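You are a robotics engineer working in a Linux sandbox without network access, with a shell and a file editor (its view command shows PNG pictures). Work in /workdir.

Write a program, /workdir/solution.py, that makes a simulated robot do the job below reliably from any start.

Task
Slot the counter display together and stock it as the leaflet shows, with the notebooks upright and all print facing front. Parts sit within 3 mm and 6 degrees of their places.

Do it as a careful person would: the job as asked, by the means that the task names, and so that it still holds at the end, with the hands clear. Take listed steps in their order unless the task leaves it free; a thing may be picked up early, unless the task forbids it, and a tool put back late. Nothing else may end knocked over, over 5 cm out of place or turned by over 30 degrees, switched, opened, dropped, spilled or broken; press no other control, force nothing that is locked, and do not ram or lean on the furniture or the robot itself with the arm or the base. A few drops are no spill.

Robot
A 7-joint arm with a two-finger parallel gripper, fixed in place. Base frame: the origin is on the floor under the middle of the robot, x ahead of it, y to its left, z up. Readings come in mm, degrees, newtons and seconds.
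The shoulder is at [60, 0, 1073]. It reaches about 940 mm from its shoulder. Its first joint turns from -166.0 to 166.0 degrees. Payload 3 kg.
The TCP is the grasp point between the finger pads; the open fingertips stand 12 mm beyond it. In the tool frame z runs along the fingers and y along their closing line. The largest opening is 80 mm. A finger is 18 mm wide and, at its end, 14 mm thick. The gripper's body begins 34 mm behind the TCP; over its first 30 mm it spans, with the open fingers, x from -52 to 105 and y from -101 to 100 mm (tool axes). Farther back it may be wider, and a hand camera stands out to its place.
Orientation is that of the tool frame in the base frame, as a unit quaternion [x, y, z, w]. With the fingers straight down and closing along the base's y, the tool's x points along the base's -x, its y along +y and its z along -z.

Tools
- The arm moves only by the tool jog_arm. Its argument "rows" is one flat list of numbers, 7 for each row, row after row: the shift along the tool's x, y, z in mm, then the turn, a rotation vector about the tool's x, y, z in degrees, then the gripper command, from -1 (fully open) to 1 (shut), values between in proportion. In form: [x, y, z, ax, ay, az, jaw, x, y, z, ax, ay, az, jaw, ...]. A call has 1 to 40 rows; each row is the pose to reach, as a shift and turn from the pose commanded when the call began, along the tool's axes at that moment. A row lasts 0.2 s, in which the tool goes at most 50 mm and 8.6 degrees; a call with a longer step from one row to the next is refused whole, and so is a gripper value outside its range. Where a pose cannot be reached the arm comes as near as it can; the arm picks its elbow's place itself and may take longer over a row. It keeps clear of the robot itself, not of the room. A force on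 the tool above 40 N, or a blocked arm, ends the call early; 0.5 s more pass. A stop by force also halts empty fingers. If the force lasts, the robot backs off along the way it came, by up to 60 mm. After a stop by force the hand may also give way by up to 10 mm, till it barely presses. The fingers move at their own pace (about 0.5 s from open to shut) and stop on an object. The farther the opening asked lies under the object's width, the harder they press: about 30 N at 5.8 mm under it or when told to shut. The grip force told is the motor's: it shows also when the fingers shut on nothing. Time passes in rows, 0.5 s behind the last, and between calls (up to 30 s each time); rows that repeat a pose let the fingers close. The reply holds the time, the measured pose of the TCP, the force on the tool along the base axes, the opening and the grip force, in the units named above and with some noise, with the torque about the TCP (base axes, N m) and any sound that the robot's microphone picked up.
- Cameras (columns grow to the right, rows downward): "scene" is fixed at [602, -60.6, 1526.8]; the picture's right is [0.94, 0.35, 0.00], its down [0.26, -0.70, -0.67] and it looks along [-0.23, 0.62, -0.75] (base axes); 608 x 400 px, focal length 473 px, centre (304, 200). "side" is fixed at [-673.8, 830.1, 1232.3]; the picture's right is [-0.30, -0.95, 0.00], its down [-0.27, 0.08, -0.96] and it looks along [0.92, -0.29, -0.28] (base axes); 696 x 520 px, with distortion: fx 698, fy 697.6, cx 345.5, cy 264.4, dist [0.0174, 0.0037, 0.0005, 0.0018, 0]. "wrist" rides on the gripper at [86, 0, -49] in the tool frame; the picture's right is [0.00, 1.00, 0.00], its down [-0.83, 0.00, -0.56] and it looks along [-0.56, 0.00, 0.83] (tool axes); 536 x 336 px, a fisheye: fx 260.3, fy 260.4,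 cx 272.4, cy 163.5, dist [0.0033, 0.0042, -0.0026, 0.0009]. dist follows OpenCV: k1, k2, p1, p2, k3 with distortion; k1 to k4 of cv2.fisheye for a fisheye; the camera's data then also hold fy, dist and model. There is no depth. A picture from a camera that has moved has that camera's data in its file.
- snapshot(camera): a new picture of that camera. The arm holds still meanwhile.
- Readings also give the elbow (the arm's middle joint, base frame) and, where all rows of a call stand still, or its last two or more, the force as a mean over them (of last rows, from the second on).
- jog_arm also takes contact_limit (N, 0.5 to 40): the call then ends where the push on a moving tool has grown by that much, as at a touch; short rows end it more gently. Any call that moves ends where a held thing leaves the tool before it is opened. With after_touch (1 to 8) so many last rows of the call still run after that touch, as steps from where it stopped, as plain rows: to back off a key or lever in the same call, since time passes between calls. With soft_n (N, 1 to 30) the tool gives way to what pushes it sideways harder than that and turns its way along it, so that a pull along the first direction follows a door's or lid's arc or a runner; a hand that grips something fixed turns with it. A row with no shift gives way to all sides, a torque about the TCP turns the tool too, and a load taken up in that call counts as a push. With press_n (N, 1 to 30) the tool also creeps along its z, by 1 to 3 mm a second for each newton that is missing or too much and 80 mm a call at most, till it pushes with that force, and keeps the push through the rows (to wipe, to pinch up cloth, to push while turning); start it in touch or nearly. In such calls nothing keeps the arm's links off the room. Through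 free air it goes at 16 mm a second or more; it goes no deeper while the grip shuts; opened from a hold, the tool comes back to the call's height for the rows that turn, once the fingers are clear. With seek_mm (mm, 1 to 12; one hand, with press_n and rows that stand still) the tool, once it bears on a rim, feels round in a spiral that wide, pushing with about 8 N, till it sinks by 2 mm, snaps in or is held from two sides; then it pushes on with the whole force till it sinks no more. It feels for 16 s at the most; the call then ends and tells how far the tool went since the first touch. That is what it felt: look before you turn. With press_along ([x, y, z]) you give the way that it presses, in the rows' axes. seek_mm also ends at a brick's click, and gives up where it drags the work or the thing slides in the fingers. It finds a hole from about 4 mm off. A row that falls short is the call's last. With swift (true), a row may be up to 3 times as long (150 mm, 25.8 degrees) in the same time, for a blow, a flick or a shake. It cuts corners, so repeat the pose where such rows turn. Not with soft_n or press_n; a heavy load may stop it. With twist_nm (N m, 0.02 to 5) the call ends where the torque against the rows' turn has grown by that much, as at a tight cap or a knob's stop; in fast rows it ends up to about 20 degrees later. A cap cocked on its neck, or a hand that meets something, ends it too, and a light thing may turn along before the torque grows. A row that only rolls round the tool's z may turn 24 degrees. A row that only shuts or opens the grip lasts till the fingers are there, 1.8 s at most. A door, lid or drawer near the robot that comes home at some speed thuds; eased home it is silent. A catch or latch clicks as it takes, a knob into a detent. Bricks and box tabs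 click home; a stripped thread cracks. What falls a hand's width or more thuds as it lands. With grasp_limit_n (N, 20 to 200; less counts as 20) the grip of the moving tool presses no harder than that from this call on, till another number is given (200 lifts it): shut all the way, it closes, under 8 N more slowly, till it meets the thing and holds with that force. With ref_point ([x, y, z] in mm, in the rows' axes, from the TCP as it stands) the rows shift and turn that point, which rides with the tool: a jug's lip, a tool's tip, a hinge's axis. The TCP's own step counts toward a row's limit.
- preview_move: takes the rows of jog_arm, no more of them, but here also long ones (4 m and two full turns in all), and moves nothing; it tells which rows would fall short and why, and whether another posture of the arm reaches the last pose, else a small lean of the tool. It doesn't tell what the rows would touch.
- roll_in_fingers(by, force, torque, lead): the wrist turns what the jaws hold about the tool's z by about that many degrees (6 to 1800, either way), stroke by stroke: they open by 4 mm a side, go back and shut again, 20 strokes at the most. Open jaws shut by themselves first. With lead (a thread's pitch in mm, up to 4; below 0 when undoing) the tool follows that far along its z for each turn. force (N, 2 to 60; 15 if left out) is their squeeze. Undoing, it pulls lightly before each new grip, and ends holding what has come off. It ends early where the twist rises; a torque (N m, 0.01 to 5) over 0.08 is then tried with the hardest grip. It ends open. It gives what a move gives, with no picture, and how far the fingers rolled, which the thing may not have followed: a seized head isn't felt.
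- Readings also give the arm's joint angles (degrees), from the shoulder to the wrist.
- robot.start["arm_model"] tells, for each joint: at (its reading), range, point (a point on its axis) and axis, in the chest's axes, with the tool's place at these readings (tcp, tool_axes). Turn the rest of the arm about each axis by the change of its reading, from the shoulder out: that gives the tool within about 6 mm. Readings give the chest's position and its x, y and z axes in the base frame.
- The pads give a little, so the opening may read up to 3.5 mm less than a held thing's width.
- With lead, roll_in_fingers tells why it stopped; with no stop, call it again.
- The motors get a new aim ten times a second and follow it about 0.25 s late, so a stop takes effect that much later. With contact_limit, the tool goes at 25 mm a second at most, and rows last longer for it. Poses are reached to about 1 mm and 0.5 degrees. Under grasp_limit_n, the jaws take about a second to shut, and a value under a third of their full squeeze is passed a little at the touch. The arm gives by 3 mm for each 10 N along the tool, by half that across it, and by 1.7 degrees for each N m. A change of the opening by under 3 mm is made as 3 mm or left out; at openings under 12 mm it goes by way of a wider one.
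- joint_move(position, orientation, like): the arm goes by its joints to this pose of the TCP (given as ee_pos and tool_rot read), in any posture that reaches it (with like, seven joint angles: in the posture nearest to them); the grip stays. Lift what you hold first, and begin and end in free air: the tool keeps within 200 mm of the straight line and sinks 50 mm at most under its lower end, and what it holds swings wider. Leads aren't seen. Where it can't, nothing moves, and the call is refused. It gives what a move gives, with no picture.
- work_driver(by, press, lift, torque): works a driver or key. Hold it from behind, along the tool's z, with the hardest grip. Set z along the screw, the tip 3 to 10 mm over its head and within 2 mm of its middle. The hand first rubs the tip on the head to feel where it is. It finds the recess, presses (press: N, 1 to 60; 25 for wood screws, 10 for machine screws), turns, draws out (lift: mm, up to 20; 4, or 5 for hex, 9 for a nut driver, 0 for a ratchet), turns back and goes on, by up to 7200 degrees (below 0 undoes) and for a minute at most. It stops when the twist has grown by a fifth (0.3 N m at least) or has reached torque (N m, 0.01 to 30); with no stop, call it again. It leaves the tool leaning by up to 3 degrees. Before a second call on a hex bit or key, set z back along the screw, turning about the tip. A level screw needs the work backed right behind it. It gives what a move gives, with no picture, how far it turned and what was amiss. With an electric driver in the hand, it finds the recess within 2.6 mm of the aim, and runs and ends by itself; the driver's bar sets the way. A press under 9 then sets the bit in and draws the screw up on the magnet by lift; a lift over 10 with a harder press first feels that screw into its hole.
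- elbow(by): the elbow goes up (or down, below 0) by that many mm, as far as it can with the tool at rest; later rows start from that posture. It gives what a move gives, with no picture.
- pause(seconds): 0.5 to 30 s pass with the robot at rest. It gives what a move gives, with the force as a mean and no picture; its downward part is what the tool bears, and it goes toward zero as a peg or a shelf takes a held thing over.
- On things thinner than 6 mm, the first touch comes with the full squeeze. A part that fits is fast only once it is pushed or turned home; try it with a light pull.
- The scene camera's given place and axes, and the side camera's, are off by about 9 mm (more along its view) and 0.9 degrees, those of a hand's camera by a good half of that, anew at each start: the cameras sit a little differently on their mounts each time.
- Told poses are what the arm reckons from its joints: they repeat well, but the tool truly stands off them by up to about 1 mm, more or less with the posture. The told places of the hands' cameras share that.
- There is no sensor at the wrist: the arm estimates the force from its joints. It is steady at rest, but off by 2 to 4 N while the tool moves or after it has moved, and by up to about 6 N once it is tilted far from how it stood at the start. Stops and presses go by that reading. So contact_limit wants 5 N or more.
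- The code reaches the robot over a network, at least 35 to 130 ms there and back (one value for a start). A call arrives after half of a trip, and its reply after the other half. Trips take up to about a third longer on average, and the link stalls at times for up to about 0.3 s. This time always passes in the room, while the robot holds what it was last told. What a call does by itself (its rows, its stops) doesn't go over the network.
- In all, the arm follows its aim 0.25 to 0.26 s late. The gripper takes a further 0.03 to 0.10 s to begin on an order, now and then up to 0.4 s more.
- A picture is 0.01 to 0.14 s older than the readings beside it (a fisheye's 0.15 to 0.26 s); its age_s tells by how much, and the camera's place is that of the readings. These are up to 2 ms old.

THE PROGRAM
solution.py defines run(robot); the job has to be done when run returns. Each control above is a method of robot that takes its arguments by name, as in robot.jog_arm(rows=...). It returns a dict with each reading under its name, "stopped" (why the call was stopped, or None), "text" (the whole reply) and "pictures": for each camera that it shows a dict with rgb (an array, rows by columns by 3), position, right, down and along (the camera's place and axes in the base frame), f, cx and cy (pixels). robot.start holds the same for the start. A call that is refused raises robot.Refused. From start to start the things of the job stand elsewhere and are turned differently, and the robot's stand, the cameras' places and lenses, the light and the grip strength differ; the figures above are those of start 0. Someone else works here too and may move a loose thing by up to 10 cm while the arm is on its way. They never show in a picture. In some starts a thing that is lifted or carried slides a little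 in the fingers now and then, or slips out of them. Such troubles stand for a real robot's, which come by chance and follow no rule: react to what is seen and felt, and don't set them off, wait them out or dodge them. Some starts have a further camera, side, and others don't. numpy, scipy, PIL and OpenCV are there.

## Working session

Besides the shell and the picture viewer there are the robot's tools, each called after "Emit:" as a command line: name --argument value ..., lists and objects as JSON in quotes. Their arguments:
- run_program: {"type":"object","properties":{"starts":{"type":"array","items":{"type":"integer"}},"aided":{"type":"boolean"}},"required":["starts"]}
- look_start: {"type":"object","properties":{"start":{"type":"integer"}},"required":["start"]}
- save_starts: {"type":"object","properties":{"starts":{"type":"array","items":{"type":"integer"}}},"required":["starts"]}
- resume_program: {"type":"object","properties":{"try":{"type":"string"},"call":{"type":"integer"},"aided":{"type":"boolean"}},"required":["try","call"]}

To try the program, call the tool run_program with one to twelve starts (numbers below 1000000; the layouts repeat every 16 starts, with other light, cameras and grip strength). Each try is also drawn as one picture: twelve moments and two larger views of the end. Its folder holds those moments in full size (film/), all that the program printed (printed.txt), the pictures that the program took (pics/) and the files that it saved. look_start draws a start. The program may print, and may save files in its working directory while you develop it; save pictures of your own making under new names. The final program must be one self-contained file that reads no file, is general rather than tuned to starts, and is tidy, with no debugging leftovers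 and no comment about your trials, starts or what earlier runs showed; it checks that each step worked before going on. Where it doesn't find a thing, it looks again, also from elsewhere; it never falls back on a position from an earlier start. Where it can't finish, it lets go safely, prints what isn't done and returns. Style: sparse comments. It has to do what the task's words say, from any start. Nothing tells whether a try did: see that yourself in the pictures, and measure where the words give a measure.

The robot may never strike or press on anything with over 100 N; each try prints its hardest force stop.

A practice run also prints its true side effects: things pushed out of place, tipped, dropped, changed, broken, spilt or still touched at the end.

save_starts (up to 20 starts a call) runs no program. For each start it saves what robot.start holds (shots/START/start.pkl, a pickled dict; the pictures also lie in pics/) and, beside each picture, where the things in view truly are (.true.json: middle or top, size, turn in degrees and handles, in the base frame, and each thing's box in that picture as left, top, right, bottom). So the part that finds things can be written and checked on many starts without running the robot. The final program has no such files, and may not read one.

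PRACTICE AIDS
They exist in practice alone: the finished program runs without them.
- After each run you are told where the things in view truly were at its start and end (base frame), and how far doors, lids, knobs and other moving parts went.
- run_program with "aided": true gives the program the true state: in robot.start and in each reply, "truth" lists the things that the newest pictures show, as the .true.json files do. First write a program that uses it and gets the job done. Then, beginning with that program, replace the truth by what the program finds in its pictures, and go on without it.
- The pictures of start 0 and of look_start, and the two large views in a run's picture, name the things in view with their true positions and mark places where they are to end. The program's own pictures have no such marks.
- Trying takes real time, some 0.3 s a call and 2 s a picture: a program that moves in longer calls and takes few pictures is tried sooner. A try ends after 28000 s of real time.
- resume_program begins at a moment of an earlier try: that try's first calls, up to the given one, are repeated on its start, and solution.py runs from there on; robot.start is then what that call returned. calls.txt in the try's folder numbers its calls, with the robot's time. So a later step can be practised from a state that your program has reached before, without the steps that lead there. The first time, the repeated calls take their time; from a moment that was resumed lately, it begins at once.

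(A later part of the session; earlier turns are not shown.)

```bash
cd /workdir/dev; cat p4_arm.py p7_run.py
```

```text
# ---------------------------------------------------------------- moving

DOWN = np.diag([-1.0, 1, -1, 1])
STRETCH = 706.0
SLACK = 30.0  # room kept under a carried part, in case it slides down in the fingers
HAND_BOXES = np.array([
    [(-28, -101, -107), (28, 101, -34)],   # body
    [(-55, -25, -85), (-28, 25, -45)],
    [(75, -18, -82), (113, 18, -44)],      # camera
    [(28, -15, -95), (95, 15, -68)],
    [(-48, -90, -165), (48, 90, -107)],    # last link
], float)
FINGER_BOXES = np.array([[(-9, 0, -6), (9, 14, 12)], [(-9, 8, -21), (9, 21, -6)], [(-10, 16, -40), (10, 27, -21)]], float)
FINGERTIP = 12.2


class Trouble(Exception):
    """A step went wrong; it may be tried again."""


class Lost(Exception):
    """A part is beyond help."""


def pointing_down(position, yaw, lean=0.0):
    """A hand pose whose camera looks towards yaw; lean swings the fingers that way."""
    return standing(*position, yaw) @ pose(turn=(0, -lean, 0)) @ DOWN


def coordinates(hand):
    """Azimuth, radius, height, yaw from the azimuth, and tilt: smooth to move in for this arm."""
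    axis = np.cross((0, 0, -1), hand[:3, 2])
    tilt = unit(axis) * np.degrees(np.arctan2(np.linalg.norm(axis), -hand[2, 2]))
    yaw, azimuth = heading(pose(turn=-tilt) @ hand @ DOWN), bearing(hand[:3, 3])
    return np.r_[azimuth, radius(hand[:3, 3]), hand[2, 3], wrap(yaw - azimuth - 45) + 45,
                 carry(standing(0, 0, 0, -yaw), tilt)[:2]]


def from_coordinates(c):
    return standing(*polar(*c[:3]), c[0] + c[3]) @ pose(turn=(c[4], c[5], 0)) @ DOWN


def between(start, goal, step, eased=False):
    """Poses from start (left out) to goal, at most step mm or a fifth as many degrees apart."""
    a, b = coordinates(start), coordinates(goal)
    d = b - a
    length = np.linalg.norm([np.radians(d[0]) * max(a[1], b[1]), d[1], d[2]])
    count = max(1, int(np.ceil(max(length / step, np.linalg.norm([d[0] + d[3], d[4], d[5]]) * 5 / step))))
    speeds = np.r_[0.3, 0.7, np.ones(count - 2), 0.7, 0.3] if eased and count > 2 else np.ones(count)
    return [from_coordinates(a + d * share) for share in np.cumsum(speeds) / speeds.sum()]


def links(hand):
    """Where the flange, wrist and elbow would be with the elbow up."""
    axis = hand[:3, 2]
    flange = hand[:3, 3] - 207 * axis
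    forearm = flange - SHOULDER
    for _ in range(3):
        wrist = flange - 88 * unit(forearm - forearm @ axis * axis)
        span, way = np.linalg.norm(wrist - SHOULDER), unit(wrist - SHOULDER)
        along = (327 ** 2 - 393 ** 2 + span ** 2) / (2 * span)
        elbow = SHOULDER + along * way + np.sqrt(max(327 ** 2 - along ** 2, 0)) * unit((0, 0, 1) - way[2] * way)
        forearm = wrist - elbow
    return flange, wrist, elbow


def in_reach(hand):
    flange, wrist, _ = links(hand)
    x, y, _ = (wrist - flange) @ hand[:3, :3]
    turns = wrap(np.degrees(np.arctan2(y, x)) - 45), coordinates(hand)[3] - 45
    return np.linalg.norm(wrist - SHOULDER) < STRETCH and np.abs(turns).max() < 154


def pulled_in(hand):
    """The pose, drawn towards the robot as far as the arm's length asks."""
    c = coordinates(hand)
    while np.linalg.norm(links(from_coordinates(c))[1] - SHOULDER) > STRETCH - 12 and c[1] > 300:
        c[1] -= 2
    return from_coordinates(c)


def crossing(start, goal):
    """A way through the free air above the things that stays within reach."""
    return [pulled_in(hand) for hand in between(start, goal, 38, eased=True)]


def box_distance(points, lo, hi):
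    out = np.maximum(lo - points, points - hi)
    return (np.linalg.norm(out.clip(0), axis=-1) + out.max(-1).clip(None, 0)).min(initial=99)


def lowest(frame, boxes):
    return frame[2, 3] + (boxes * frame[2, :3]).min(1).sum(1).min()


def finger_clearance(hand, opening, cloud):
    """How far the fingers stay from the points; they may touch the table."""
    points = carry(inverse(hand), cloud[np.linalg.norm(cloud - hand[:3, 3], axis=1) < 120])
    points[:, 1] = np.abs(points[:, 1]) - opening / 2
    tips = np.array([[(-9, -opening / 2 - 14, 0), (9, opening / 2 + 14, FINGERTIP)]])
    return min(box_distance(points[:, None], FINGER_BOXES[:, 0], FINGER_BOXES[:, 1]), 3 * (lowest(hand, tips) - TABLE + 2))


def clearance(hand, cloud, load=None):
    """How far the hand, the wrist and a load (body, pose in the hand) stay from the points and the table."""
    near = cloud[np.linalg.norm(cloud - hand[:3, 3], axis=1) < 380]
    gaps = [box_distance(carry(inverse(hand), near)[:, None], HAND_BOXES[:, 0], HAND_BOXES[:, 1])]
    for a, b in itertools.pairwise(links(hand)):
        along = ((near - a) @ (b - a) / ((b - a) @ (b - a))).clip(0, 1)
        gaps.append(np.linalg.norm(near - a - along[:, None] * (b - a), axis=1).min(initial=999) - 62)
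    gaps.append(lowest(hand, HAND_BOXES) - TABLE)
    gaps.append(min(links(hand)[0][2], links(hand)[1][2]) - 62 - TABLE)
    if load:
        body, local = load
        gaps.append(box_distance(carry(inverse(hand @ local), near), body.corners.min(0) - (0, 0, SLACK), body.corners.max(0)) + 4)
    return min(gaps)


def way_clearance(poses, cloud, load=None, enough=-99):
    least = 99
    for hand in [poses[0]] + [h for a, b in itertools.pairwise(poses) for h in between(a, b, 16)]:
        least = min(least, clearance(hand, cloud, load) if in_reach(hand) else -99)
        if least <= enough:
            break
    return least


def way_out(low, height, cloud, load=None):
    """The clearest way from a pose among the things up to the travelling height, and its clearance."""
    wanted = min(clearance(low, cloud, load) - 1, 18)
    best, best_gap = [low], -99
    sidesteps = [(0, 0)] + [(d, a) for d in (35, 70, 110) for a in range(0, 360, 45)]
    for distance, angle in sidesteps:
        a = np.radians(coordinates(low)[[0, 3]].sum() + angle)
        aside = shifted(low, distance * np.cos(a), distance * np.sin(a))
        top = pulled_in(shifted(aside, z=max(height - low[2, 3], 0)))
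        way = [low] + [aside] * (distance > 0) + [top]
        gap = way_clearance(way, cloud, load, best_gap + 3)
        if gap > best_gap + 3:
            best, best_gap = way, gap
        if best_gap >= wanted:
            break
    return best, best_gap


class Arm:
    def __init__(self, robot):
        self.robot, self.reading = robot, robot.start
        self.lens, self.fix, self.jaw = Lens(), np.eye(4), -1.0
        self.held = self.last_held = None
        self.mount = inverse(self.read_pose()) @ View(robot.start["pictures"]["wrist"], self.lens, None, 0).told

    def read_pose(self):
        m = pose(self.reading["ee_pos"])
        m[:3, :3] = Rotation.from_quat(self.reading["tool_rot"]).as_matrix()
        return m

    @property
    def pose(self):
        """The hand's pose, made to agree with the camera's in the last picture."""
        return self.read_pose() @ self.fix

    @property
    def opening(self):
        return self.reading["opening"]

    def look(self):
        view = View(self.robot.snapshot(camera="wrist")["pictures"]["wrist"], self.lens, None, self.opening)
        view.hand, view.read = view.told @ inverse(self.mount), self.read_pose()
        self.fix = inverse(view.read) @ view.hand
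        return view

    def follow(self, poses, openings=(), **options):
        """Runs through the poses, the last of them with the given openings; tells whether nothing stopped the arm."""
        jaws = [self.jaw] * (len(poses) - len(openings)) + [1 - opening / 40 for opening in openings]
        while poses:
            here = self.pose
            turned = [abs((coordinates(p) - coordinates(here))[[0, 3]].sum()) > 150 for p in poses[:39]]
            count = turned.index(True) if any(turned) else len(turned)
            rows = [np.r_[twist(inverse(here) @ p), jaw] for p, jaw in zip(poses[:count], jaws)]
            self.jaw, poses, jaws = jaws[count - 1], poses[count:], jaws[count:]
            self.reading = self.robot.jog_arm(rows=np.ravel(rows + rows[-1:]).tolist(), **options)
            if self.held and (self.opening < 1.5 or "left the tool" in (self.reading["stopped"] or "")):
                part, self.held = self.held, None
                self.last_held = self.pose @ part.local
                part.put(None, None)
                raise Trouble(f"the {part.name} has slipped out of the fingers")
            if self.reading["stopped"] or "out of reach" in self.reading["text"]:
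                note("stop", self.reading["stopped"] or "out of reach", self.reading["ee_pos"], self.reading["wrist_force"])  #D
                return False
        return True

    def sweep(self, poses, openings=()):
        if not self.follow(poses, openings):
            raise Trouble(self.reading["stopped"] or "out of reach")

    def move(self, *goals, step=40):
        self.sweep([p for a, b in itertools.pairwise((self.pose,) + goals) for p in between(a, b, step, eased=True)])

    def feel(self, *goals, force=6, step=1.5):
        """Moves slowly until something is touched; tells whether the goal was reached without a touch."""
        way = [p for a, b in itertools.pairwise((self.pose,) + goals) for p in between(a, b, step)]
        return self.follow(way, contact_limit=force)

    def sound(self, goal):
        """Like feel, but a touch counts only if it is felt twice in the same place."""
        last = self.pose + np.inf
        while not self.feel(goal):
            if np.linalg.norm((self.pose - last)[:3, 3]) < 1.5:
                return False
            last = self.pose
        return True

    def raise_elbow(self):
        if abs(self.reading["joint angles"][2]) > 35:
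            self.reading = self.robot.elbow(by=300)
            note("elbow", self.reading["joint angles"])  #D

    def grip(self, opening):
        self.jaw = 1 - opening / 40
        self.reading = self.robot.jog_arm(rows=[0, 0, 0, 0, 0, 0, self.jaw] * 3)


# ---------------------------------------------------------------- the job

class Job(Rescuer):
    def retry(self, action, *arguments):
        for tries_left in range(9, -1, -1):
            try:
                return action(*arguments)
            except Trouble as trouble:
                note("trouble", str(trouble))  #D
                if not tries_left:
                    raise

    def install(self, step):
        scene, part = self.scene, step.part
        note("=====", part.name, self.arm.reading["t"])  #D
        if self.arm.held or part.parent is None:
            self.rescue(step)
        if part is scene.boards[2] and part.parent is scene.board_holder and part.local[1, 3] > 0 and abs(part.local[0, 3]) < 70:
            self.draw_out(step)
        if part.parent is not step.base:
            self.transfer(step)
        self.confirm(step)
        self.done.append(part)

    def put_holders_back(self):
        for holder, where in self.dragged.items():
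            if holder is not self.scene.plinth and np.linalg.norm((holder.local - where)[:3, 3]) > 30:
                self.retry(self.drag, holder, where)

    def let_go(self):
        """Sets down what is still held, wherever that can be done, and takes the hand away."""
        arm = self.arm
        with contextlib.suppress(Trouble):
            if arm.held:
                self.put_down(next(step for step in self.steps if step.part is arm.held))
        with contextlib.suppress(Trouble):
            if arm.held:
                arm.sound(shifted(arm.pose, z=TABLE + FINGERTIP - arm.pose[2, 3]))
                arm.held.put(None, None)
                arm.held = None
                arm.grip(min(arm.opening + 16, 80))
        with contextlib.suppress(Trouble):
            self.rise()

    def run(self):
        try:
            self.survey()
            for step in self.steps:
                self.retry(self.install, step)
            self.put_holders_back()
        except (Trouble, Lost) as trouble:
            print("Stopped:", trouble)
        self.let_go()
        missing = [step.part.name for step in self.steps if step.part not in self.done]
        if missing:
            print("Not done:", ", ".join(missing))


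def run(robot):
    Job(robot).run()
```

```bash
cd /workdir/dev; cat p6_rescue.py
```

```text
# ---------------------------------------------------------------- picking up a fallen part

STEEPEST = 68.0
ROLL = 24.0
LEDGE = 6.0  # a pad ends so far behind the TCP, and the finger steps back there


def tilt_of(hand):
    return np.degrees(np.arccos(np.clip(-hand[2, 2], -1, 1)))


def weight_centre(part):
    return outline_and_face(part)[1].mean(0)


def on_table(part, m):
    return shifted(m, z=TABLE - carry(m, part.corners)[:, 2].min())


def laid_flat(part, m):
    """The pose in which a part would lie on the table below m."""
    level = pose(carry(m, part.middle), np.degrees(np.cross(m[:3, 1] * np.sign(m[2, 1]), (0, 0, 1))))
    return on_table(part, level @ pose(-carry(m, part.middle)) @ m)


def glide(part, start, goal, step, rubbing=0):
    """The poses of a part that slides from start to goal at one height.

    Fingertips turn a part only while it moves along, so it goes to and fro to cover rubbing mm for each degree.
    """
    a, b = carry(start, part.middle), carry(goal, part.middle)
    turn, length = heading(goal @ inverse(start)), np.linalg.norm((b - a)[:2])
    strokes = np.ceil(max(rubbing * abs(turn) - length, 0) / 48)
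    turned = np.linspace(0, 1, int(max(length + 48 * strokes, 2 * abs(turn)) / step) + 2)
    ahead = 1 - np.abs(1 - np.abs(turned + 7.6 / max(length, 12) * np.arcsin(np.sin(2 * np.pi * strokes * turned))))
    return [standing(*a + (b - a) * (s, s, 0), turn * t) @ pose(-a) @ start for s, t in zip(ahead, turned)]


def overlaps(bodies, points):
    for body in bodies:
        local = carry(inverse(body.world), points)
        local = local[((local > body.corners.min(0)) & (local < body.corners.max(0))).all(1)]
        if (np.einsum("ni,spi->nsp", local, body.planes[..., :3]) + body.planes[..., 3] < 0).all(2).any():
            return True
    return False


def unjam(scene, part):
    """Corrects the pose of a part that seems to reach into something else."""
    others, points = scene.others(part), np.vstack(outline_and_face(part, 200))
    for shift in sorted(itertools.product(np.arange(-6, 6.1, 1.5), repeat=3), key=np.linalg.norm):
        if not overlaps(others, carry(shifted(part.world, *shift), points)):
            part.local = shifted(part.local, *shift)
            return


def stances(part):
    """The poses in which a part can stand on an edge, with its weight over the origin; upright comes first."""
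    found = []
    for angle in (0, 90, -90):
        m = pose(turn=(0, angle, 0)) @ pose(-weight_centre(part))
        x, _, z = carry(m, part.corners).T
        foot = x[z < z.min() + 0.1]
        if foot.min() < -5 and foot.max() > 5 and z.min() > -70:
            found.append(shifted(m, z=-z.min()))
    return found


def face_holds(part):
    """Holds on a part's faces, from all round its outline."""
    holds, (_, face) = [], outline_and_face(part, 400)
    for angle, side in itertools.product(range(0, 360, 15), (1, -1)):
        turn = pose(turn=(0, angle, 0)) @ grasp(0, 0, side)
        if tilt_of(part.world @ turn) > STEEPEST:
            continue
        flat, skin = (carry(inverse(turn), points) for points in (face, part.skin))
        away = flat - flat[:, None]
        depth = np.where(np.abs(away[..., 0]) < 30, -away[..., 2], 0).max(1)
        covered = ((np.abs(away[..., 0]) < 10) & (np.abs(away[..., 2] - 2) < 10)).sum(1)
        spots = np.flatnonzero((depth < 26) & (covered > 0.6 * covered.max()))
        chosen = []
        for k in sorted(spots, key=lambda k: np.linalg.norm(flat[k] - flat.mean(0))):
            if all(np.linalg.norm(flat[k] - flat[j]) > 22 or flat[k, 2] < flat[j, 2] - 9 for j in chosen):
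                if box_distance((skin - flat[k])[:, None], HAND_BOXES[:, 0], HAND_BOXES[:, 1]) > 4:
                    chosen.append(k)
        holds += [shifted(turn, *face[k]) for k in chosen]
    return holds


def edge_holds(part):
    """Holds across a part, on two edges, with the fingertips level with its lower face or a little beyond."""
    (lo, hi), (outline, _) = (part.slab.min(0), part.slab.max(0)), outline_and_face(part, 400)
    across, along = (0, 2) if (hi - lo)[0] < (hi - lo)[2] else (2, 0)
    if (hi - lo)[across] > 77:
        return []
    rims = [outline[np.abs(outline[:, across] - end) < 1.2, along] for end in (outline[:, across].min(), outline[:, across].max())]
    first, last = max(rim.min() for rim in rims) + 9, min(rim.max() for rim in rims) - 9
    holds = []
    for at, side, beyond in itertools.product(np.linspace(first, last, int((last - first) / 15) + 2), (1, -1), (4, -0.6)):
        hold = pose((lo + hi) / 2)
        hold[:3, 1], hold[:3, 2] = side * np.eye(3)[across], (0, -np.sign(part.world[2, 1]), 0)
        hold[:3, 0], hold[along, 3] = np.cross(hold[:3, 1], hold[:3, 2]), at
        holds.append(hold @ pose((0, 0, (hi - lo)[1] / 2 + beyond - FINGERTIP)))
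    return holds


def press_holds(part):
    """Ways to set both fingertips on a lying part round its weight's centre: the hand's pose on it and the opening."""
    up, centre, size, holds = np.sign(part.world[2, 1]), weight_centre(part), np.ptp(part.slab, axis=0), []
    face = cKDTree(outline_and_face(part, 400)[1])
    for axis, side, share, tilt, x, z in itertools.product((0, 2), (1, -1), (1, 0.6), (0, 25, -25, 45, -45), (0, 25, -25, 50, -50), (0, 12, -12)):
        opening, line = np.clip(share * size[axis] - 34, 0, 80), side * np.eye(3)[axis]
        hold = pose(centre + (x, up * size[1] / 2, z))
        hold[:3, :3] = np.c_[np.cross(line, (0, -up, 0)), line, (0, -up, 0)]
        tips = centre + (x, 0, z) + np.outer((-1, 1), line * (opening / 2 + 7))
        hold = hold @ pose(turn=(0, tilt, 0)) @ pose((9 * np.sign(tilt), 0, -FINGERTIP))
        if face.query(tips)[0].max() < 5 and abs(x) < 0.3 * size[0] and tilt_of(part.world @ hold) < 50:
            holds.append((abs(tilt) + tilt_of(part.world @ hold) + abs(x) + 2 * abs(z) - opening / 2, hold, opening))
    return [option[1:] for option in sorted(holds, key=lambda option: option[0])]


def backed(part, hold):
    """A hold drawn back until the fingertips are clear of the part."""
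    x, _, z = carry(inverse(hold), part.skin).T
    return hold @ pose((0, 0, z[np.abs(x) < 12].min() - FINGERTIP - 10))


def scoop_way(part, side, overhang):
    """For a part that juts over the table's edge: how a rolled hand gets the ledge behind one pad under its top,
    how it goes on from there, shutting, until the part lies between the pads, and the hold that results."""
    up, (_, front, _), (_, back, top) = np.sign(part.world[2, 1]), part.slab.min(0), part.slab.max(0)
    rim, reach = part.slab[part.slab[:, 2] > top - 0.1, 0], min(overhang - 9.5, 11)
    hold = grasp((rim.min() + rim.max()) / 2, top - reach - LEDGE, side, (front + back) / 2)
    heel = np.array([0, up * (up * part.corners[part.corners[:, 2] < 5, 1]).min(), 0])
    rest = (hold[0, 3], front if up > 0 else back, top - reach)
    angles = np.linspace(0, 90 - ROLL - np.degrees(np.arcsin(part.world[2, 2])), 24)
    raised = [part.world @ pose(heel, (-up * angle, 0, 0)) @ pose(-heel) for angle in angles]
    askew = np.radians(angles[::-1])
    openings = ((LEDGE + FINGERTIP) * np.sin(askew) + back - front + np.interp(angles, (10, 27), (7.5, 0))) / np.cos(askew)
    last = raised[-1] @ hold
    across = np.sign(last[2, 1]) * last[:3, 1]
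    arc = [shifted(last, *carry(m, rest) + opening / 2 * across + LEDGE * last[:3, 2] - last[:3, 3]) for m, opening in zip(raised, openings)]
    outside = shifted(arc[0], *(reach + 16) * part.world[:3, 2] - (0, 0, 3))
    return [shifted(outside, z=45), outside, shifted(arc[0], z=-3)], arc, openings, hold


class Rescuer(Handler):
    """Brings a part that has slipped out of the fingers into a pose where it can be taken as usual."""

    def __init__(self, robot):
        super().__init__(robot)
        self.tried, self.views, self.doubted = [], [], np.eye(4)

    def recheck(self, views):
        """Updates the bases that the views show well; tells whether they all stood where they were."""
        unmoved = True
        for base in self.scene.bases[:3]:
            before = base.world[:3, 3]
            view = min(views, key=lambda v: np.linalg.norm(v.project(before) - v.centre))
            if np.linalg.norm(view.project(before) - view.centre) < 130 and not self.track(view, base, enough=0.5):
                find(self.scene, views, base)
            unmoved &= np.linalg.norm(base.world[:3, 3] - before) < 6
        return unmoved

    def find_fallen(self, part):
        expected = part.local is not None
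        last = part.world if expected else self.arm.last_held
        centre = carry(last, part.middle)
        self.arm.last_held = last
        for turn, out in ((0, 0), (0, -110), (14, 0), (-14, 0), (0, 110)):
            spot = polar(bearing(centre) + turn, radius(centre) + out, TABLE)
            part.put(None, None)
            self.views = self.look_round(spot)
            self.recheck(self.views)
            if expected:
                part.local, expected = last, False
                support = fit_loose(self.scene, self.views, part)
                note("expected", support, twist(inverse(last) @ part.local))  #D
                if support > 0.72:
                    return settle(self.scene, self.views, part, support)
            if find_loose(self.scene, self.views, part, shifted(last, *(spot - centre)[:2])):
                found = carry(part.world, part.middle)
                if np.linalg.norm((found - spot)[:2]) > 70:
                    self.views = self.look_round(found)
                    settle(self.scene, self.views, part, fit_loose(self.scene, self.views, part))
                return
        raise Lost(f"the {part.name} has fallen and is nowhere to be seen")

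    def survey_edge(self):
        """Measures the table's front edge from above the table, where its side does not show."""
        edge, lo, hi = self.scene.table
        views = [self.look_from(edge @ pointing_down((x, -70, 340), -90 + turn, -25)) for x, turn in ((-250, -90), (100, 90), (350, 90))]
        self.scene.table = fit_edge(views, edge, ((9, 1, 3), (2, 0.3, 2))), lo, hi
        note("edge", twist(inverse(edge) @ self.scene.table[0]), carry(inverse(self.scene.table[0]), SHOULDER)[1], heading(self.scene.table[0]))  #D

    def come_to(self, goal):
        self.travel(goal)
        if not self.recheck([self.arm.look()]):
            raise Trouble("something has been moved")
        self.descend(goal)

    def come_close(self, part, goal):
        """Comes to goal and checks that the loose part is still there, unless that was doubted before and proved true."""
        self.come_to(goal)
        view = self.arm.look()
        support = fit_loose(self.scene, [view], part, np.zeros(6), (1.5,))
        note("close", support)  #D
        if support < 0.4 and np.abs(part.world - self.doubted).max() > 4:
            self.doubted = part.world
            raise Trouble(f"the {part.name} is not where it was")
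        return view

    # ------------------------------------------------------------ room

    def loose_opening(self, part, hold):
        return min(width(part, hold) + 16, 80)

    def hold_clearance(self, part, hold, cloud):
        """The room for the open hand as it comes to a hold or leaves it."""
        hands, opening = [part.world @ h for h in (hold, backed(part, hold))], self.loose_opening(part, hold)
        gap = min(2 * finger_clearance(hand, opening, cloud) + 2 for hand in hands)
        return min(gap, way_clearance(hands, cloud, enough=0)) if gap > 0 else gap

    def way_free(self, part, hold):
        cloud, load = self.cloud(part), (part, inverse(hold))
        lifted = shifted(part.world @ hold, z=self.lift_for(part))
        return (way_clearance([part.world @ hold, lifted], cloud) > 1 and way_out(lifted, self.height(load), cloud, load)[1] > -1
                and way_out(part.world @ backed(part, hold), self.height(), cloud)[1] > 1)

    def pick_clearance(self, part, hold):
        gap = super().pick_clearance(part, hold)
        return gap if part.parent else min(gap, self.hold_clearance(part, hold, self.cloud(part, 0)))

    def floor_plan(self, part):
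        """A function that tells how far points are from other things, seen from above."""
        tree = cKDTree(self.cloud(part, 0)[:, :2])
        return lambda points: tree.query(points[..., :2])[0]

    def free_spots(self, part, stance):
        """Places on the table where a part could stand like this, the better ones first."""
        x, here = carry(stance, part.corners)[:, 0], part.world[:3, 3]
        spots = np.array([standing(*polar(bearing(here) + turn, r, TABLE), yaw) for turn in np.arange(-75, 75, 2.5)
                          for r in range(380, 730, 25) for yaw in range(0, 360, 20)])
        points = spots[:, None, :3, 3] + spots[:, None, :3, 0] * np.linspace(x.min(), x.max(), 7)[:, None]
        room = np.minimum(self.floor_plan(part)(points), table_margin(self.scene.table, points) - 50).min(1)
        merit = room.clip(0, 55) - 0.04 * np.linalg.norm(spots[:, :3, 3] - here, axis=1) + np.random.default_rng(0).uniform(0, 15, len(room))
        return [spots[k] @ stance for k in np.argsort(-merit)[:400] if room[k] > 14]

    def edge_spots(self, step, up):
        """Places where a part could lie, with the face towards up * y on top, and be scooped from the table's edge."""
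        part, (edge, lo, hi) = step.part, self.scene.table
        room, top, spots = self.floor_plan(part), part.slab[:, 2].max(), []
        overhang = min(top - weight_centre(part)[2] - 5, 26)
        for x in np.arange(lo[0] + 140, hi[0] - 140, 20):
            spot = on_table(part, edge @ pose((x, overhang - top, 0), (-90, 0, 0)) @ standing(0, 0, 0, 90 + 90 * up))
            gap = room(carry(spot, part.skin)).min()
            if gap > 5:
                spots.append((min(gap, 30) - abs(radius(carry(edge, (x, 0, 0))) - 540) / 8, spot))
        return [spot for _, spot in sorted(spots, key=lambda option: -option[0]) if self.supposing(part, spot, self.scoop_plan, step)]

    def supposing(self, part, where, test, *arguments):
        """What test gives with the part lying loose at where."""
        before = part.parent, part.local, self.arm.held
        part.parent, part.local, self.arm.held = None, where, None
        result = test(*arguments)
        part.parent, part.local, self.arm.held = before
        return result

    # ------------------------------------------------------------ taking it up and setting it down

    def take(self, part, hold):
        if part.parent:
            return super().take(part, hold)
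        arm = self.arm
        arm.grip(self.loose_opening(part, hold))
        views = self.views + [self.come_close(part, part.world @ backed(part, hold))]
        settle(self.scene, views, part, fit_loose(self.scene, views, part, (2, 2, 2, 2, 2, 2), (3, 2, 1)))
        arm.move(part.world @ backed(part, hold), step=10)
        if not arm.feel(part.world @ hold, force=7, step=2) and np.linalg.norm((arm.pose - part.world @ hold)[:3, 3]) > 2:
            arm.move(part.world @ backed(part, hold), step=10)
            raise Trouble(f"the fingers met something at the {part.name}")
        self.close_on(part, hold)

    def homeward(self, part, turn=np.eye(4)):
        holder, rest = self.homes[part]
        if part is self.scene.header:
            return Step(part, holder, rest @ turn, 32, (0, 10), [])
        return Step(part, holder, rest @ turn, 16, (0, -4.4 - part.corners[:, 1].max()), [], "slot")

    def destinations(self, step):
        """Kinds of places for a part, the more useful first: for each, which holds suit it and the places."""
        part = step.part

        def upright_in(stance):
            return lambda hold: abs(hold[1, 1]) > 0.9 and tilt_of(stance @ hold) < STEEPEST

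        yield upright_in(np.eye(4)), lambda: [self.homeward(part, turn) for turn in (np.eye(4), HALF_TURN)] + [step] * (part is self.scene.header)
        for stance in stances(part)[:1]:
            yield upright_in(stance), lambda: (m for m in self.free_spots(part, stance) if self.supposing(part, m, self.choose, step)[0] > 3)
        for up in (1, -1):
            yield lambda hold: -up * hold[1, 2] > 0.9, lambda: self.edge_spots(step, up)
        for stance in stances(part)[1:]:
            yield upright_in(stance), lambda: self.free_spots(part, stance)

    def fits(self, part, hold, place):
        """Whether the hand can bring the part to a place, which is a step or a pose on the table."""
        if isinstance(place, Step):
            return self.place_clearance(place, hold) > 1.5
        place = shifted(place, z=self.overreach(place @ hold))
        return self.supposing(part, place, lambda: self.hold_clearance(part, hold, self.cloud(part, 0)) > 3 and self.way_free(part, hold))

    @staticmethod
    def overreach(hand):
        """How far the fingertips of a hand that points down would reach into the table."""
        return max(TABLE + 0.6 + FINGERTIP - hand[2, 3], 0)

    def place_for(self, step, holds):
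        """The first of the holds that suits the most useful kind of place, and such a place."""
        part = step.part
        for suits, places in self.destinations(step):
            usable = list(itertools.islice((h for h in holds if suits(h) and (part.parent or self.way_free(part, h))), 10))
            for place, hold in itertools.product(itertools.islice(places(), 12) if usable else (), usable):
                if self.fits(part, hold, place):
                    return hold, place

    def regrasp_plan(self, step):
        part, cloud, options = step.part, self.cloud(step.part, 0), []
        for hold in face_holds(part) + edge_holds(part):
            gap = self.hold_clearance(part, hold, cloud) if tilt_of(part.world @ hold) < STEEPEST else 0
            lever = np.linalg.norm((hold[:3, 3] - weight_centre(part))[::2])
            tilts = tilt_of(part.world @ hold) ** 2 + min(tilt_of(hold), 90) ** 2
            options += [(tilts / 2500 + lever / 100 - min(gap, 6) / 8 - hold[1, 2] * (hold[1, 3] - part.middle[1]) / 8, hold)] * int(gap > 1.5)
        plan = self.place_for(step, [hold for _, hold in sorted(options, key=lambda option: option[0])])
        return plan and plan[:1]

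    def regrasp(self, part, hold):
        self.take(part, hold)
        self.arm.move(shifted(self.arm.pose, z=self.lift_for(part)), step=8)

    def put_down(self, step):
        """Sets the held part down where it can be taken again."""
        arm, part = self.arm, step.part
        hold, place = self.place_for(step, [inverse(part.local)]) or (None, self.homeward(part))
        if isinstance(place, Step):
            return self.place(place)
        self.come_to(shifted(place @ hold, z=SLACK + 10))
        if width(part, hold) > 20:
            arm.feel(shifted(place @ hold, z=self.overreach(place @ hold) + 0.5), step=3)
        else:
            arm.sound(shifted(place @ hold, z=-5))
        note("down", twist(inverse(place) @ arm.pose @ part.local), arm.reading["wrist_force"])  #D
        arm.held = None
        arm.grip(self.loose_opening(part, hold))
        part.put(None, place)
        arm.move(arm.pose @ inverse(hold) @ backed(part, hold), step=8)

    # ------------------------------------------------------------ a part that lies flat

    def scoop_plan(self, step):
        part = step.part
        lying, cloud = inverse(self.scene.table[0]) @ part.world, self.cloud(part, 0) + (0, 0, 35)
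        overhang = carry(lying, grasp(0, part.slab[:, 2].max(), 1)[:3, 3])[1]
        if lying[1, 2] < 0.985 or lying[2, 3] > 10 or not 14 < overhang < 45:
            return None
        for side in (1, -1):
            plan = way, arc, openings, _ = scoop_way(part, side, overhang)
            hands = [shifted(hand, z=35) for hand in way + arc]  # beyond the edge the hand may go below the table's top
            if (min(finger_clearance(hand, opening, cloud) for hand, opening in zip(hands, [openings[0]] * 3 + [*openings])) > 2
                    and way_clearance(hands, cloud, enough=3) > 3 and way_out(way[0], self.height(), self.cloud(part))[1] > 3):
                return plan

    def scoop(self, part, way, arc, openings, hold):
        arm = self.arm
        arm.grip(openings[0])
        self.come_close(part, way[0])
        note("scoop", arm.reading["joint angles"], arm.reading["elbow"], links(arm.pose)[2], radius(way[0][:3, 3]))  #D
        arm.move(*way[1:], step=6)
        arm.sweep(arc, openings - np.linspace(0, 4, len(arc)))
        part.put(None, arc[-1] @ inverse(hold))
        self.close_on(part, hold)
        arm.move(shifted(arm.pose, z=self.lift_for(part)), step=8)

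    def glides_freely(self, part, goal):
        others, face = self.scene.others(part), outline_and_face(part, 400)[1]
        way = glide(part, part.world, goal, 8)[1:] + [goal]
        return not any(overlaps(others, carry(shifted(m, z=1.5), face)) for m in way[::-1])

    def slide_goals(self, step):
        """Where a lying part could be slid to: the table's edge, or else a place from which it can get further."""
        part, now = step.part, step.part.world
        up, centre, flat = np.sign(now[2, 1]), weight_centre(part), laid_flat(part, now)
        spots = self.edge_spots(step, up)

        def edge_goals():
            return (spot for spot in spots if self.glides_freely(part, spot))

        if abs((now - flat)[2, 3]) < 3 and abs(now[2, 1]) > 0.99:
            yield from edge_goals()
        base = min(self.scene.bases[:3], key=lambda base: np.linalg.norm(base.world[:3, 3] - carry(now, centre)))
        for distance, turn in itertools.product((30, 60, 90, 130, 180, 240), range(0, 360, 30)):
            shift = distance * (base.world @ standing(0, 0, 0, turn))[:3, 0]
            goal = shifted(flat, *shift)
            if not self.glides_freely(part, goal):
                goal = shifted(now, *shift)
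                x, y, _ = np.abs(carry(inverse(base.world) @ goal, centre))
                if base is self.scene.plinth or turn % 180 or max(x, y) > 98 or not self.glides_freely(part, goal):
                    continue
            if table_margin(self.scene.table, carry(goal, centre)) > 35 and self.supposing(
                    part, goal, lambda: self.regrasp_plan(step) or goal[2, 3] < TABLE + 9 and any(True for _ in edge_goals())):
                yield goal

    def slide_plan(self, step):
        part, cloud = step.part, self.cloud(step.part, 0)
        holds = [(hold, opening) for hold, opening in press_holds(part) if clearance(part.world @ hold, cloud) > 2]
        for goal in itertools.islice(self.slide_goals(step) if holds else (), 12):
            way = glide(part, part.world, goal, 30) + [goal]
            for hold, opening in holds:
                hands = [m @ hold for m in way]
                if (table_margin(self.scene.table, carry(goal @ hold, (0, 0, FINGERTIP))) > 4 and way_clearance(hands, cloud, enough=2) > 2
                        and min(finger_clearance(shifted(hand, z=3), opening, cloud) for hand in hands) > 1
                        and all(way_out(shifted(hand, z=20), self.height(), cloud)[1] > 1 for hand in (hands[0], hands[-1]))):
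                    return hold, opening, goal

    def slide(self, part, hold, opening, goal):
        """Drags a lying part along under the fingertips."""
        arm, start = self.arm, part.world
        arm.grip(opening)
        self.come_close(part, shifted(start @ hold, z=20))
        arm.feel(shifted(start @ hold, z=1), step=3)
        rubbing = np.radians(0.35 * np.sum(np.ptp(part.slab, axis=0) ** 2) / (opening / 2 + 7))
        way = [m @ hold for m in glide(part, start, goal, 2 if abs((goal - start)[2, 3]) > 5 else 4, min(rubbing, 7))]
        for stretch in [way[:1] * 6] + [way[k:k + 25] for k in range(0, len(way), 25)]:
            here = arm.pose
            if not arm.follow([shifted(hand, z=(here - hand)[2, 3]) for hand in stretch], press_n=8, press_along=(-here[2, :3]).tolist()):
                break
            note("slid", arm.reading["ee_pos"], arm.reading["wrist_force"])  #D
        part.put(None, arm.pose @ inverse(hold))
        arm.move(shifted(arm.pose, z=20), step=6)

    # ------------------------------------------------------------ the rescue

    def is_ready(self, step):
        """Whether a fallen part can be taken as usual; one that stands in a groove counts as its holder's again."""
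        part = step.part
        if tilt_of(part.world @ DOWN) > 40:
            return False
        for holder, y, turn in itertools.product(self.scene.bases[1:3], GROOVES, (np.eye(4), HALF_TURN)):
            local = inverse(holder.world) @ part.world
            seat = standing(local[0, 3], y, 8) @ turn
            off = twist(inverse(seat) @ local)
            if abs(local[0, 3]) < 100 and np.abs(off[:3]).max() < 3 and np.abs(off[3:]).max() < 6:
                part.put(holder, seat)
                part.local = local
                return True
        return self.choose(step)[0] > 1.5

    def tactic(self, step):
        """What to do next with a fallen part, and the plan for that. What has been tried often comes last."""
        unjam(self.scene, step.part)
        planners = {self.scoop: self.scoop_plan, self.regrasp: self.regrasp_plan, self.slide: self.slide_plan}
        for action in sorted(planners, key=lambda action: self.tried.count((step, action)) // 3):
            plan = planners[action](step)
            if plan:
                return action, plan
        raise Lost(f"the {step.part.name} has fallen where the fingers cannot take it")

    def rescue(self, step):
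        """Brings a part that is held badly, or has fallen, to where it can be taken as usual."""
        part = step.part
        while sum(other is step for other, _ in self.tried) < 12:
            if self.arm.held:
                self.put_down(step)
                if part.parent is step.base:
                    return
            self.find_fallen(part)
            if self.is_home(step) or self.is_ready(step):
                note("plan", "ready", part.parent and part.parent.name, part.world[2, :3])  #D
                return
            if not self.tried:
                self.survey_edge()
            action, plan = self.tactic(step)
            note("plan", action.__name__, part.world[2, :3], carry(part.world, part.middle), twist(plan[0]) if action != self.scoop else "")  #D
            self.tried.append((step, action))
            action(part, *plan)
        raise Lost(f"the {part.name} does not stand up")
```

```bash
cd /workdir; ls -d */ | head -30; ls -d runs/034* 2>/dev/null || find . -maxdepth 2 -name "034*" | head -20
```

```text
dev/
pics/
runs/
shots/
start0/
tmp/
runs/034_start100
runs/034_start101
runs/034_start102
runs/034_start103
runs/034_start104
runs/034_start105
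runs/034_start106
runs/034_start107
runs/034_start108
runs/034_start109
runs/034_start110
runs/034_start111
```

```bash
cd /workdir/dev; cat summ.py; cat hooks.txt; cat lib.py; cat mkres.py; cat x4.txt; cat x7.txt
```

```text
# summ.py RUNPREFIX : per part, the probes that it took
import sys,re,glob
for d in sorted(glob.glob('/workdir/runs/%s*'%sys.argv[1])):
    o=d.split('_start')[1].ljust(5)
    for l in open(d+'/notes.txt'):
        b=[[float(x) for x in s.split()] for s in re.findall(r'\[([-0-9. ]*)\]',l)]
        w=(l.split() or [""])[0]
        if w=='=====': o+=' |'+l.split()[1][:3]
        if w=='toe': o+=' t%.0f'%b[1][2]
        if w=='stepped': o+=' s%.0f'%b[0][2]
        if w=='insert': o+=' %.0f'%b[1][2]
        if w=='slide': o+=' SLID'+l.split()[1]
        if w=='trouble': o+=' !'+l[8:50].strip()+'!'
        if w=='drag' and 'holder' in l or w=='drag' and 'plinth' in l: o+=' D'
        if w=='end': o+='  T'+l.split()[5]
    print(o)


# ================================================================ dev hooks
import pickle, time


def fmt(a):
    if isinstance(a, str) or a is None: return str(a)
    if isinstance(a, (float, np.floating)): return '%.2f' % a
    if isinstance(a, (list, tuple, np.ndarray)): return '[' + ' '.join(fmt(x) for x in a) + ']'
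    return str(a)


class Stop(Exception): pass


NOTES, SHOTS, STATE = [], [], {}
LOUD = ("=====", "trouble", "slide", "end", "stop!", "plan")


def note(*a):
    line = ' '.join(map(fmt, a))
    NOTES.append(line)
    if a[0] in LOUD and a[0] != "=====": print(STATE.get('part', ''), line)
    if a[0] == "=====": STATE['part'] = a[1]


TRUE_NAMES = {"plinth": "display plinth", "header": "header sign"}


def truth_check(job, truth):
    T = truth['things'] if isinstance(truth, dict) else truth
    out = []
    for b in job.scene.known():
        name = TRUE_NAMES.get(b.name, "display notebook" if "notebook" in b.name else b.name)
        mine = [t for t in T if t['name'] == name]
        if not mine or b.name == "leaflet" or b.parent is job.scene.hand and job.scene.hand.local is None: continue
        mid = (b.corners.min(0) + b.corners.max(0)) / 2
        if "notebook" in b.name: mid[0] = 0
        c = carry(b.world, mid)
        t = min(mine, key=lambda t: np.linalg.norm(t['centre'] - c))
        d = (t['centre'] - c) @ b.world[:3, :3]
        if len(mine) < (4 if "notebook" in name else 2 if "side" in name else 1) and np.linalg.norm(d) > 40: continue
        key = id(b)
        if np.linalg.norm(d - STATE.get(key, 0)) > 2.5:
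            STATE[key] = d
            out.append('%s off %s tilt %s' % (b.name, fmt(d.round(1)), t.get('tilt')))
    if out: note("TRUTH", len(SHOTS) - 1, '; '.join(out))


class Spy:
    def __init__(self, robot):
        self._r, self.start, self.Refused, self.n = robot, robot.start, robot.Refused, 0

    def __getattr__(self, name):
        f = getattr(self._r, name)

        def call(**k):
            r = f(**k)
            self.n += 1
            self.last = r
            if 'heard' in r['text']: note("heard", self.n, [l for l in r['text'].split('\n') if 'heard' in l])
            return r
        return call


_look, _run = Arm.look, run


def look(self):
    view = _look(self)
    job, r = STATE['job'], self.robot.last
    job.scene.set_hand(view.hand, view.opening)
    bodies = job.scene.bases + job.scene.parts + [job.scene.hand]
    pic = dict(r['pictures']['wrist'])
    pic['rgb'] = cv2.imencode('.png', pic['rgb'])[1]
    SHOTS.append(dict(last_held=self.last_held, mount=self.mount, table=job.scene.table, done=[bodies.index(b) for b in job.done], dragged={bodies.index(b): m for b, m in job.dragged.items()}, jaw=self.jaw, pic=pic, hand=view.hand, opening=view.opening, lens=self.lens.local, truth=r.get('truth'), call=self.robot.n,
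                      state=[(bodies.index(b.parent) if b.parent else None, b.local, b.rest) for b in bodies], reading={k: v for k, v in self.reading.items() if k not in ('pictures', 'truth', 'text')}))
    note("look", len(SHOTS) - 1, "call", self.robot.n, "t", self.reading['t'], view.hand[:3, 3])
    if r.get('truth') and STATE.get('part'): truth_check(job, r['truth'])
    return view


Arm.look = look


def run(robot):
    job = STATE['job'] = Job(Spy(robot))
    t = time.time()
    try:
        job.run()
    finally:
        note("end", job.robot.n, "calls", len(SHOTS), "pictures", job.arm.reading['t'], "s; real", time.time() - t, "cpu", time.process_time())
        open('notes.txt', 'w').write('\n'.join(NOTES) + '\n')
        pickle.dump(SHOTS, open('shots.pkl', 'wb'))
import pickle,os,sys,time
D=os.path.dirname(os.path.abspath(__file__))
for f in sorted(os.listdir(D)):
    if f[0]=='p' and f[1].isdigit() and f.endswith('.py'): exec(compile(open(D+'/'+f).read(),f,'exec'))
np.set_printoptions(precision=2,suppress=True,linewidth=200)
def load(d): return pickle.load(open('/workdir/runs/'+d+'/log.pkl','rb'))
def things(l):
    T=l['truth']; return T['things'] if isinstance(T,dict) else T
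def hand_of(l):
    m=np.eye(4); m[:3,:3]=Rotation.from_quat(l['q']).as_matrix(); m[:3,3]=l['p']; return m
def set_truth(sc,T):
    for t in T:
        c=t['centre']; P=standing(c[0],c[1],TABLE,t['yaw'])
        if t['name']=='display plinth': sc.plinth.local=P
        if t['name']=='divider': sc.book_holder.local=P@standing(0,35,0)
        if t['name']=='medium cross board': sc.board_holder.local=P@standing(0,35,0)
def draw(view,e,sc=3,crop=None,found=True):
    im=cv2.resize(view.image.astype(np.uint8)[...,::-1],None,fx=sc,fy=sc,interpolation=cv2.INTER_CUBIC)
    if e is not None:
        f,s=e.match(1.0); sh=e.shifts()
        for uv,n,a,b,c in zip(e.uv,e.normal,f,s,sh):
            p=(uv+n*c+.5)*sc-.5
            col=(0,255,0) if b>.25 and abs(a-c)<.9 else (0,0,255)
            cv2.circle(im,(int(p[0]*16),int(p[1]*16)),16,col,-1,cv2.LINE_AA,4)
    im=im[::-1,::-1]
    if crop: im=im[crop[1]*sc:crop[3]*sc,crop[0]*sc:crop[2]*sc]
    return np.ascontiguousarray(im)
def montage(ims,cols,name='/workdir/tmp/a.png'):
    h=max(i.shape[0] for i in ims); w=max(i.shape[1] for i in ims)
    ims=[np.pad(i,((0,h-i.shape[0]),(0,w-i.shape[1]),(0,0))) for i in ims]
    while len(ims)%cols: ims.append(ims[0]*0)
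    cv2.imwrite(name,np.vstack([np.hstack(ims[i:i+cols]) for i in range(0,len(ims),cols)]))
def unproject(v,uv):
    q=(uv-v.centre)/v.focal; r=np.linalg.norm(q,axis=1)+1e-9; a=r.copy()
    for _ in range(4): a=r/np.polyval(list(v.dist[::-1])+[1],a**2)
    return np.c_[q/r[:,None]*np.sin(a)[:,None],np.cos(a)]@v.camera[:3,:3].T
RUNS=[d for d in sorted(os.listdir('/workdir/runs')) if d[:3] in('006','007') and os.path.exists('/workdir/runs/'+d+'/log.pkl')]
DEBUG=True
def fmt(a):
    if isinstance(a,str) or a is None: return str(a)
    if isinstance(a,(float,np.floating)): return '%.2f'%a
    if isinstance(a,(list,tuple,np.ndarray)): return '['+' '.join(fmt(x) for x in a)+']'
    return str(a)
def note(*a):
    if DEBUG: print(*map(fmt,a))
_S={}
def shots(run):
    import glob
    if run not in _S: _S[run]=pickle.load(open(glob.glob('/workdir/runs/'+run+'*/shots.pkl')[0] if '_' not in run else '/workdir/runs/'+run+'/shots.pkl','rb'))
    return _S[run]
def replay(run,i,sc=None,lens=None):
    s=shots(run)[i]; sc=sc or Scene(); L=lens or Lens(); L.local=s['lens'].copy()
    pic=dict(s['pic']); pic['rgb']=cv2.imdecode(pic['rgb'],1)
    B=sc.bases+sc.parts+[sc.hand]
    for b,(p,l,*r) in zip(B,s['state']): b.parent=None if p is None else B[p]; b.local=l; b.rest=r[0] if r else b.rest
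    v=View(pic,L,s['hand'],s['opening']); v.truth=s['truth']; sc.set_hand(v.hand,v.opening)
    return sc,v
def true_off(sc,v,b):
    T=v.truth['things'] if isinstance(v.truth,dict) else v.truth
    name={"plinth":"display plinth","header":"header sign"}.get(b.name,"display notebook" if "notebook" in b.name else b.name)
    mine=[t for t in T if t['name']==name]
    if not mine: return np.full(3,np.nan)
    mid=(b.corners.min(0)+b.corners.max(0))/2
    if 'notebook' in b.name: mid[0]=0
    c=carry(b.world,mid); t=min(mine,key=lambda t:np.linalg.norm(t['centre']-c))
    return t['centre']-c
class J0(Job):
    def __init__(s,sc): s.scene=sc
# mkres.py RUN SHOT : writes resume.txt, which restores the program's state at that picture; prints the call to resume at
from lib import *
import base64
s=dict(shots(sys.argv[1])[int(sys.argv[2])]); [s.pop(k) for k in ('pic','truth')]
def plain(o):
    if isinstance(o,np.ndarray): return ('A',o.tolist())
    if isinstance(o,dict): return {k:plain(v) for k,v in o.items()}
    if isinstance(o,(list,tuple)): return [plain(v) for v in o]
    return float(o) if isinstance(o,np.floating) else o
s.pop('reading')
open('resume.txt','w').write('''
def x_unplain(o):
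    if isinstance(o, tuple): return np.array(o[1])
    if isinstance(o, dict): return {k: x_unplain(v) for k, v in o.items()}
    return [x_unplain(v) for v in o] if isinstance(o, list) else o
X_STATE = x_unplain(%r)


def x_arm_init(self, robot):
    self.robot, self.reading = robot, robot.start
    self.lens, self.fix, self.jaw = Lens(), np.eye(4), X_STATE['jaw']
    self.held = self.last_held = None
    self.mount, self.lens.local = X_STATE['mount'], X_STATE['lens']


def x_restore(self):
    sc = self.scene
    B = sc.bases + sc.parts + [sc.hand]
    for b, (p, l, r) in zip(B, X_STATE['state']):
        b.parent, b.local, b.rest = None if p is None else B[p], l, r
        if b.parent is sc.hand: self.arm.held = b
    sc.table, self.done = X_STATE['table'], [B[k] for k in X_STATE['done']]
    self.dragged = {B[k]: m for k, m in X_STATE['dragged'].items()}
    self.steps = [s for s in self.steps if s.part not in self.done]
    self.views = [self.arm.look()]
    self.arm.last_held = X_STATE.get('last_held')


Arm.__init__, Job.survey = x_arm_init, x_restore
'''%plain(s))
print('resume at call',s['call']-1)
# practice drops during the real job
X_CHANCE = 0.4
X_SKIP = ("header",)
_transfer, _close_on, _getattr = Job.transfer, Job.close_on, Spy.__getattr__


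def x_transfer(self, step):
    rng = STATE.setdefault('rng', np.random.default_rng(int(abs(self.scene.plinth.local[0, 3]) * 100)))
    seen = STATE.setdefault('seen', set())
    STATE['arm_drop'] = step.part not in seen and step.part.name not in X_SKIP and rng.random() < X_CHANCE and int(rng.integers(3, 26))
    seen.add(step.part)
    try:
        _transfer(self, step)
    finally:
        STATE['drop'] = STATE['arm_drop'] = None


def x_close_on(self, part, hold):
    _close_on(self, part, hold)
    STATE['drop'] = STATE.pop('arm_drop', None)


def x_getattr(self, name):
    f = _getattr(self, name)
    if name != 'jog_arm': return f

    def call(**k):
        rows, left = np.reshape(k['rows'], (-1, 7)), STATE.get('drop')
        if not left or 'contact_limit' in k: return f(**k)
        if left >= len(rows):
            STATE['drop'] = max(left - len(rows), 1)
            return f(**k)
        rows = np.vstack([rows[:left + 2], rows[[min(left + 1, len(rows) - 1)] * 2]])
        rows[left:, 6] = 0.65
        STATE['drop'] = None
        f(rows=rows.ravel().tolist())
        r = f(rows=[0, 0, 0, 0, 0, 0, 1.0] * 3)
        note("X drop", STATE['part'], r['ee_pos'], "shot", len(SHOTS))
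        return dict(r, stopped="a held thing left the tool")
    return call


Job.transfer, Job.close_on, Spy.__getattr__ = x_transfer, x_close_on, x_getattr
X_PARTS = {5: 2, 9: 0, 15: 3, 4: 6, 13: 5, 10: 10, 1: 1, 14: 7}


def x_truth(self, part):
    T = self.robot.snapshot(camera="wrist")["truth"]
    T = T['things'] if isinstance(T, dict) else T
    name = "display notebook" if "notebook" in part.name else TRUE_NAMES.get(part.name, part.name)
    c = carry(part.world, part.middle)
    m = sorted((t for t in T if t['name'] == name), key=lambda t: np.linalg.norm(t['centre'] - c))
    return (m[0]['centre'] - c, m[0]['tilt'], m[0]['yaw']) if m else None


def x_run(self):
    self.survey()
    arm, sc = self.arm, self.scene
    part = sc.parts[X_PARTS[x_layout(sc)]]
    step = {s.part: s for s in self.steps}[part]
    note("=====", part.name, arm.reading["t"])
    H = part.corners[:, 2].max()
    cloud = self.cloud(part)
    allp = np.vstack([carry(b.world, b.skin) for b in sc.others(part)])
    best = (-99, None)
    hold = max(step.grasps, key=lambda h: self.pick_clearance(part, h))
    for az, r, yaw in itertools.product(np.arange(-45, 46, 3) + bearing(sc.plinth.local[:3, 3]), range(400, 680, 25), range(0, 360, 20)):
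        m = standing(*polar(az, r, TABLE), yaw)
        lo, hi = np.array([part.corners[:, 0].min(), -20, -99]), np.array([part.corners[:, 0].max(), H + 20, 400])
        g = min(box_distance(carry(inverse(m), allp[::3]), lo, hi), table_margin(sc.table, carry(m, list(itertools.product((lo[0], hi[0]), (lo[1], hi[1]), [0])))).min())
        if g > best[0]:
            g = min(g, clearance(m @ pose(turn=(-15, 0, 0)) @ hold, cloud))
            if g > best[0] and in_reach(m @ grasp(0, 12, 1, H - 25)) and in_reach(m @ pose(turn=(-15, 0, 0)) @ hold): best = (g, m)
    m = best[1]
    self.take(part, hold)
    arm.move(shifted(arm.pose, z=self.lift_for(part)), step=8)
    goal = m @ pose((0, 0, 1), (-15, 0, 0)) @ inverse(part.local)
    self.travel(shifted(goal, z=40))
    arm.move(shifted(goal, z=40), step=25)
    arm.feel(goal, step=3)
    arm.last_held = arm.pose @ part.local
    arm.held = None
    part.put(None, None)
    arm.grip(60)
    arm.move(shifted(arm.pose, z=60), step=10)
    try:
        self.retry(self.rescue, step)
        note("end", "rescued", x_truth(self, part))
    except (Trouble, Lost) as t:
        note("trouble", str(t))


Job.run = x_run
```

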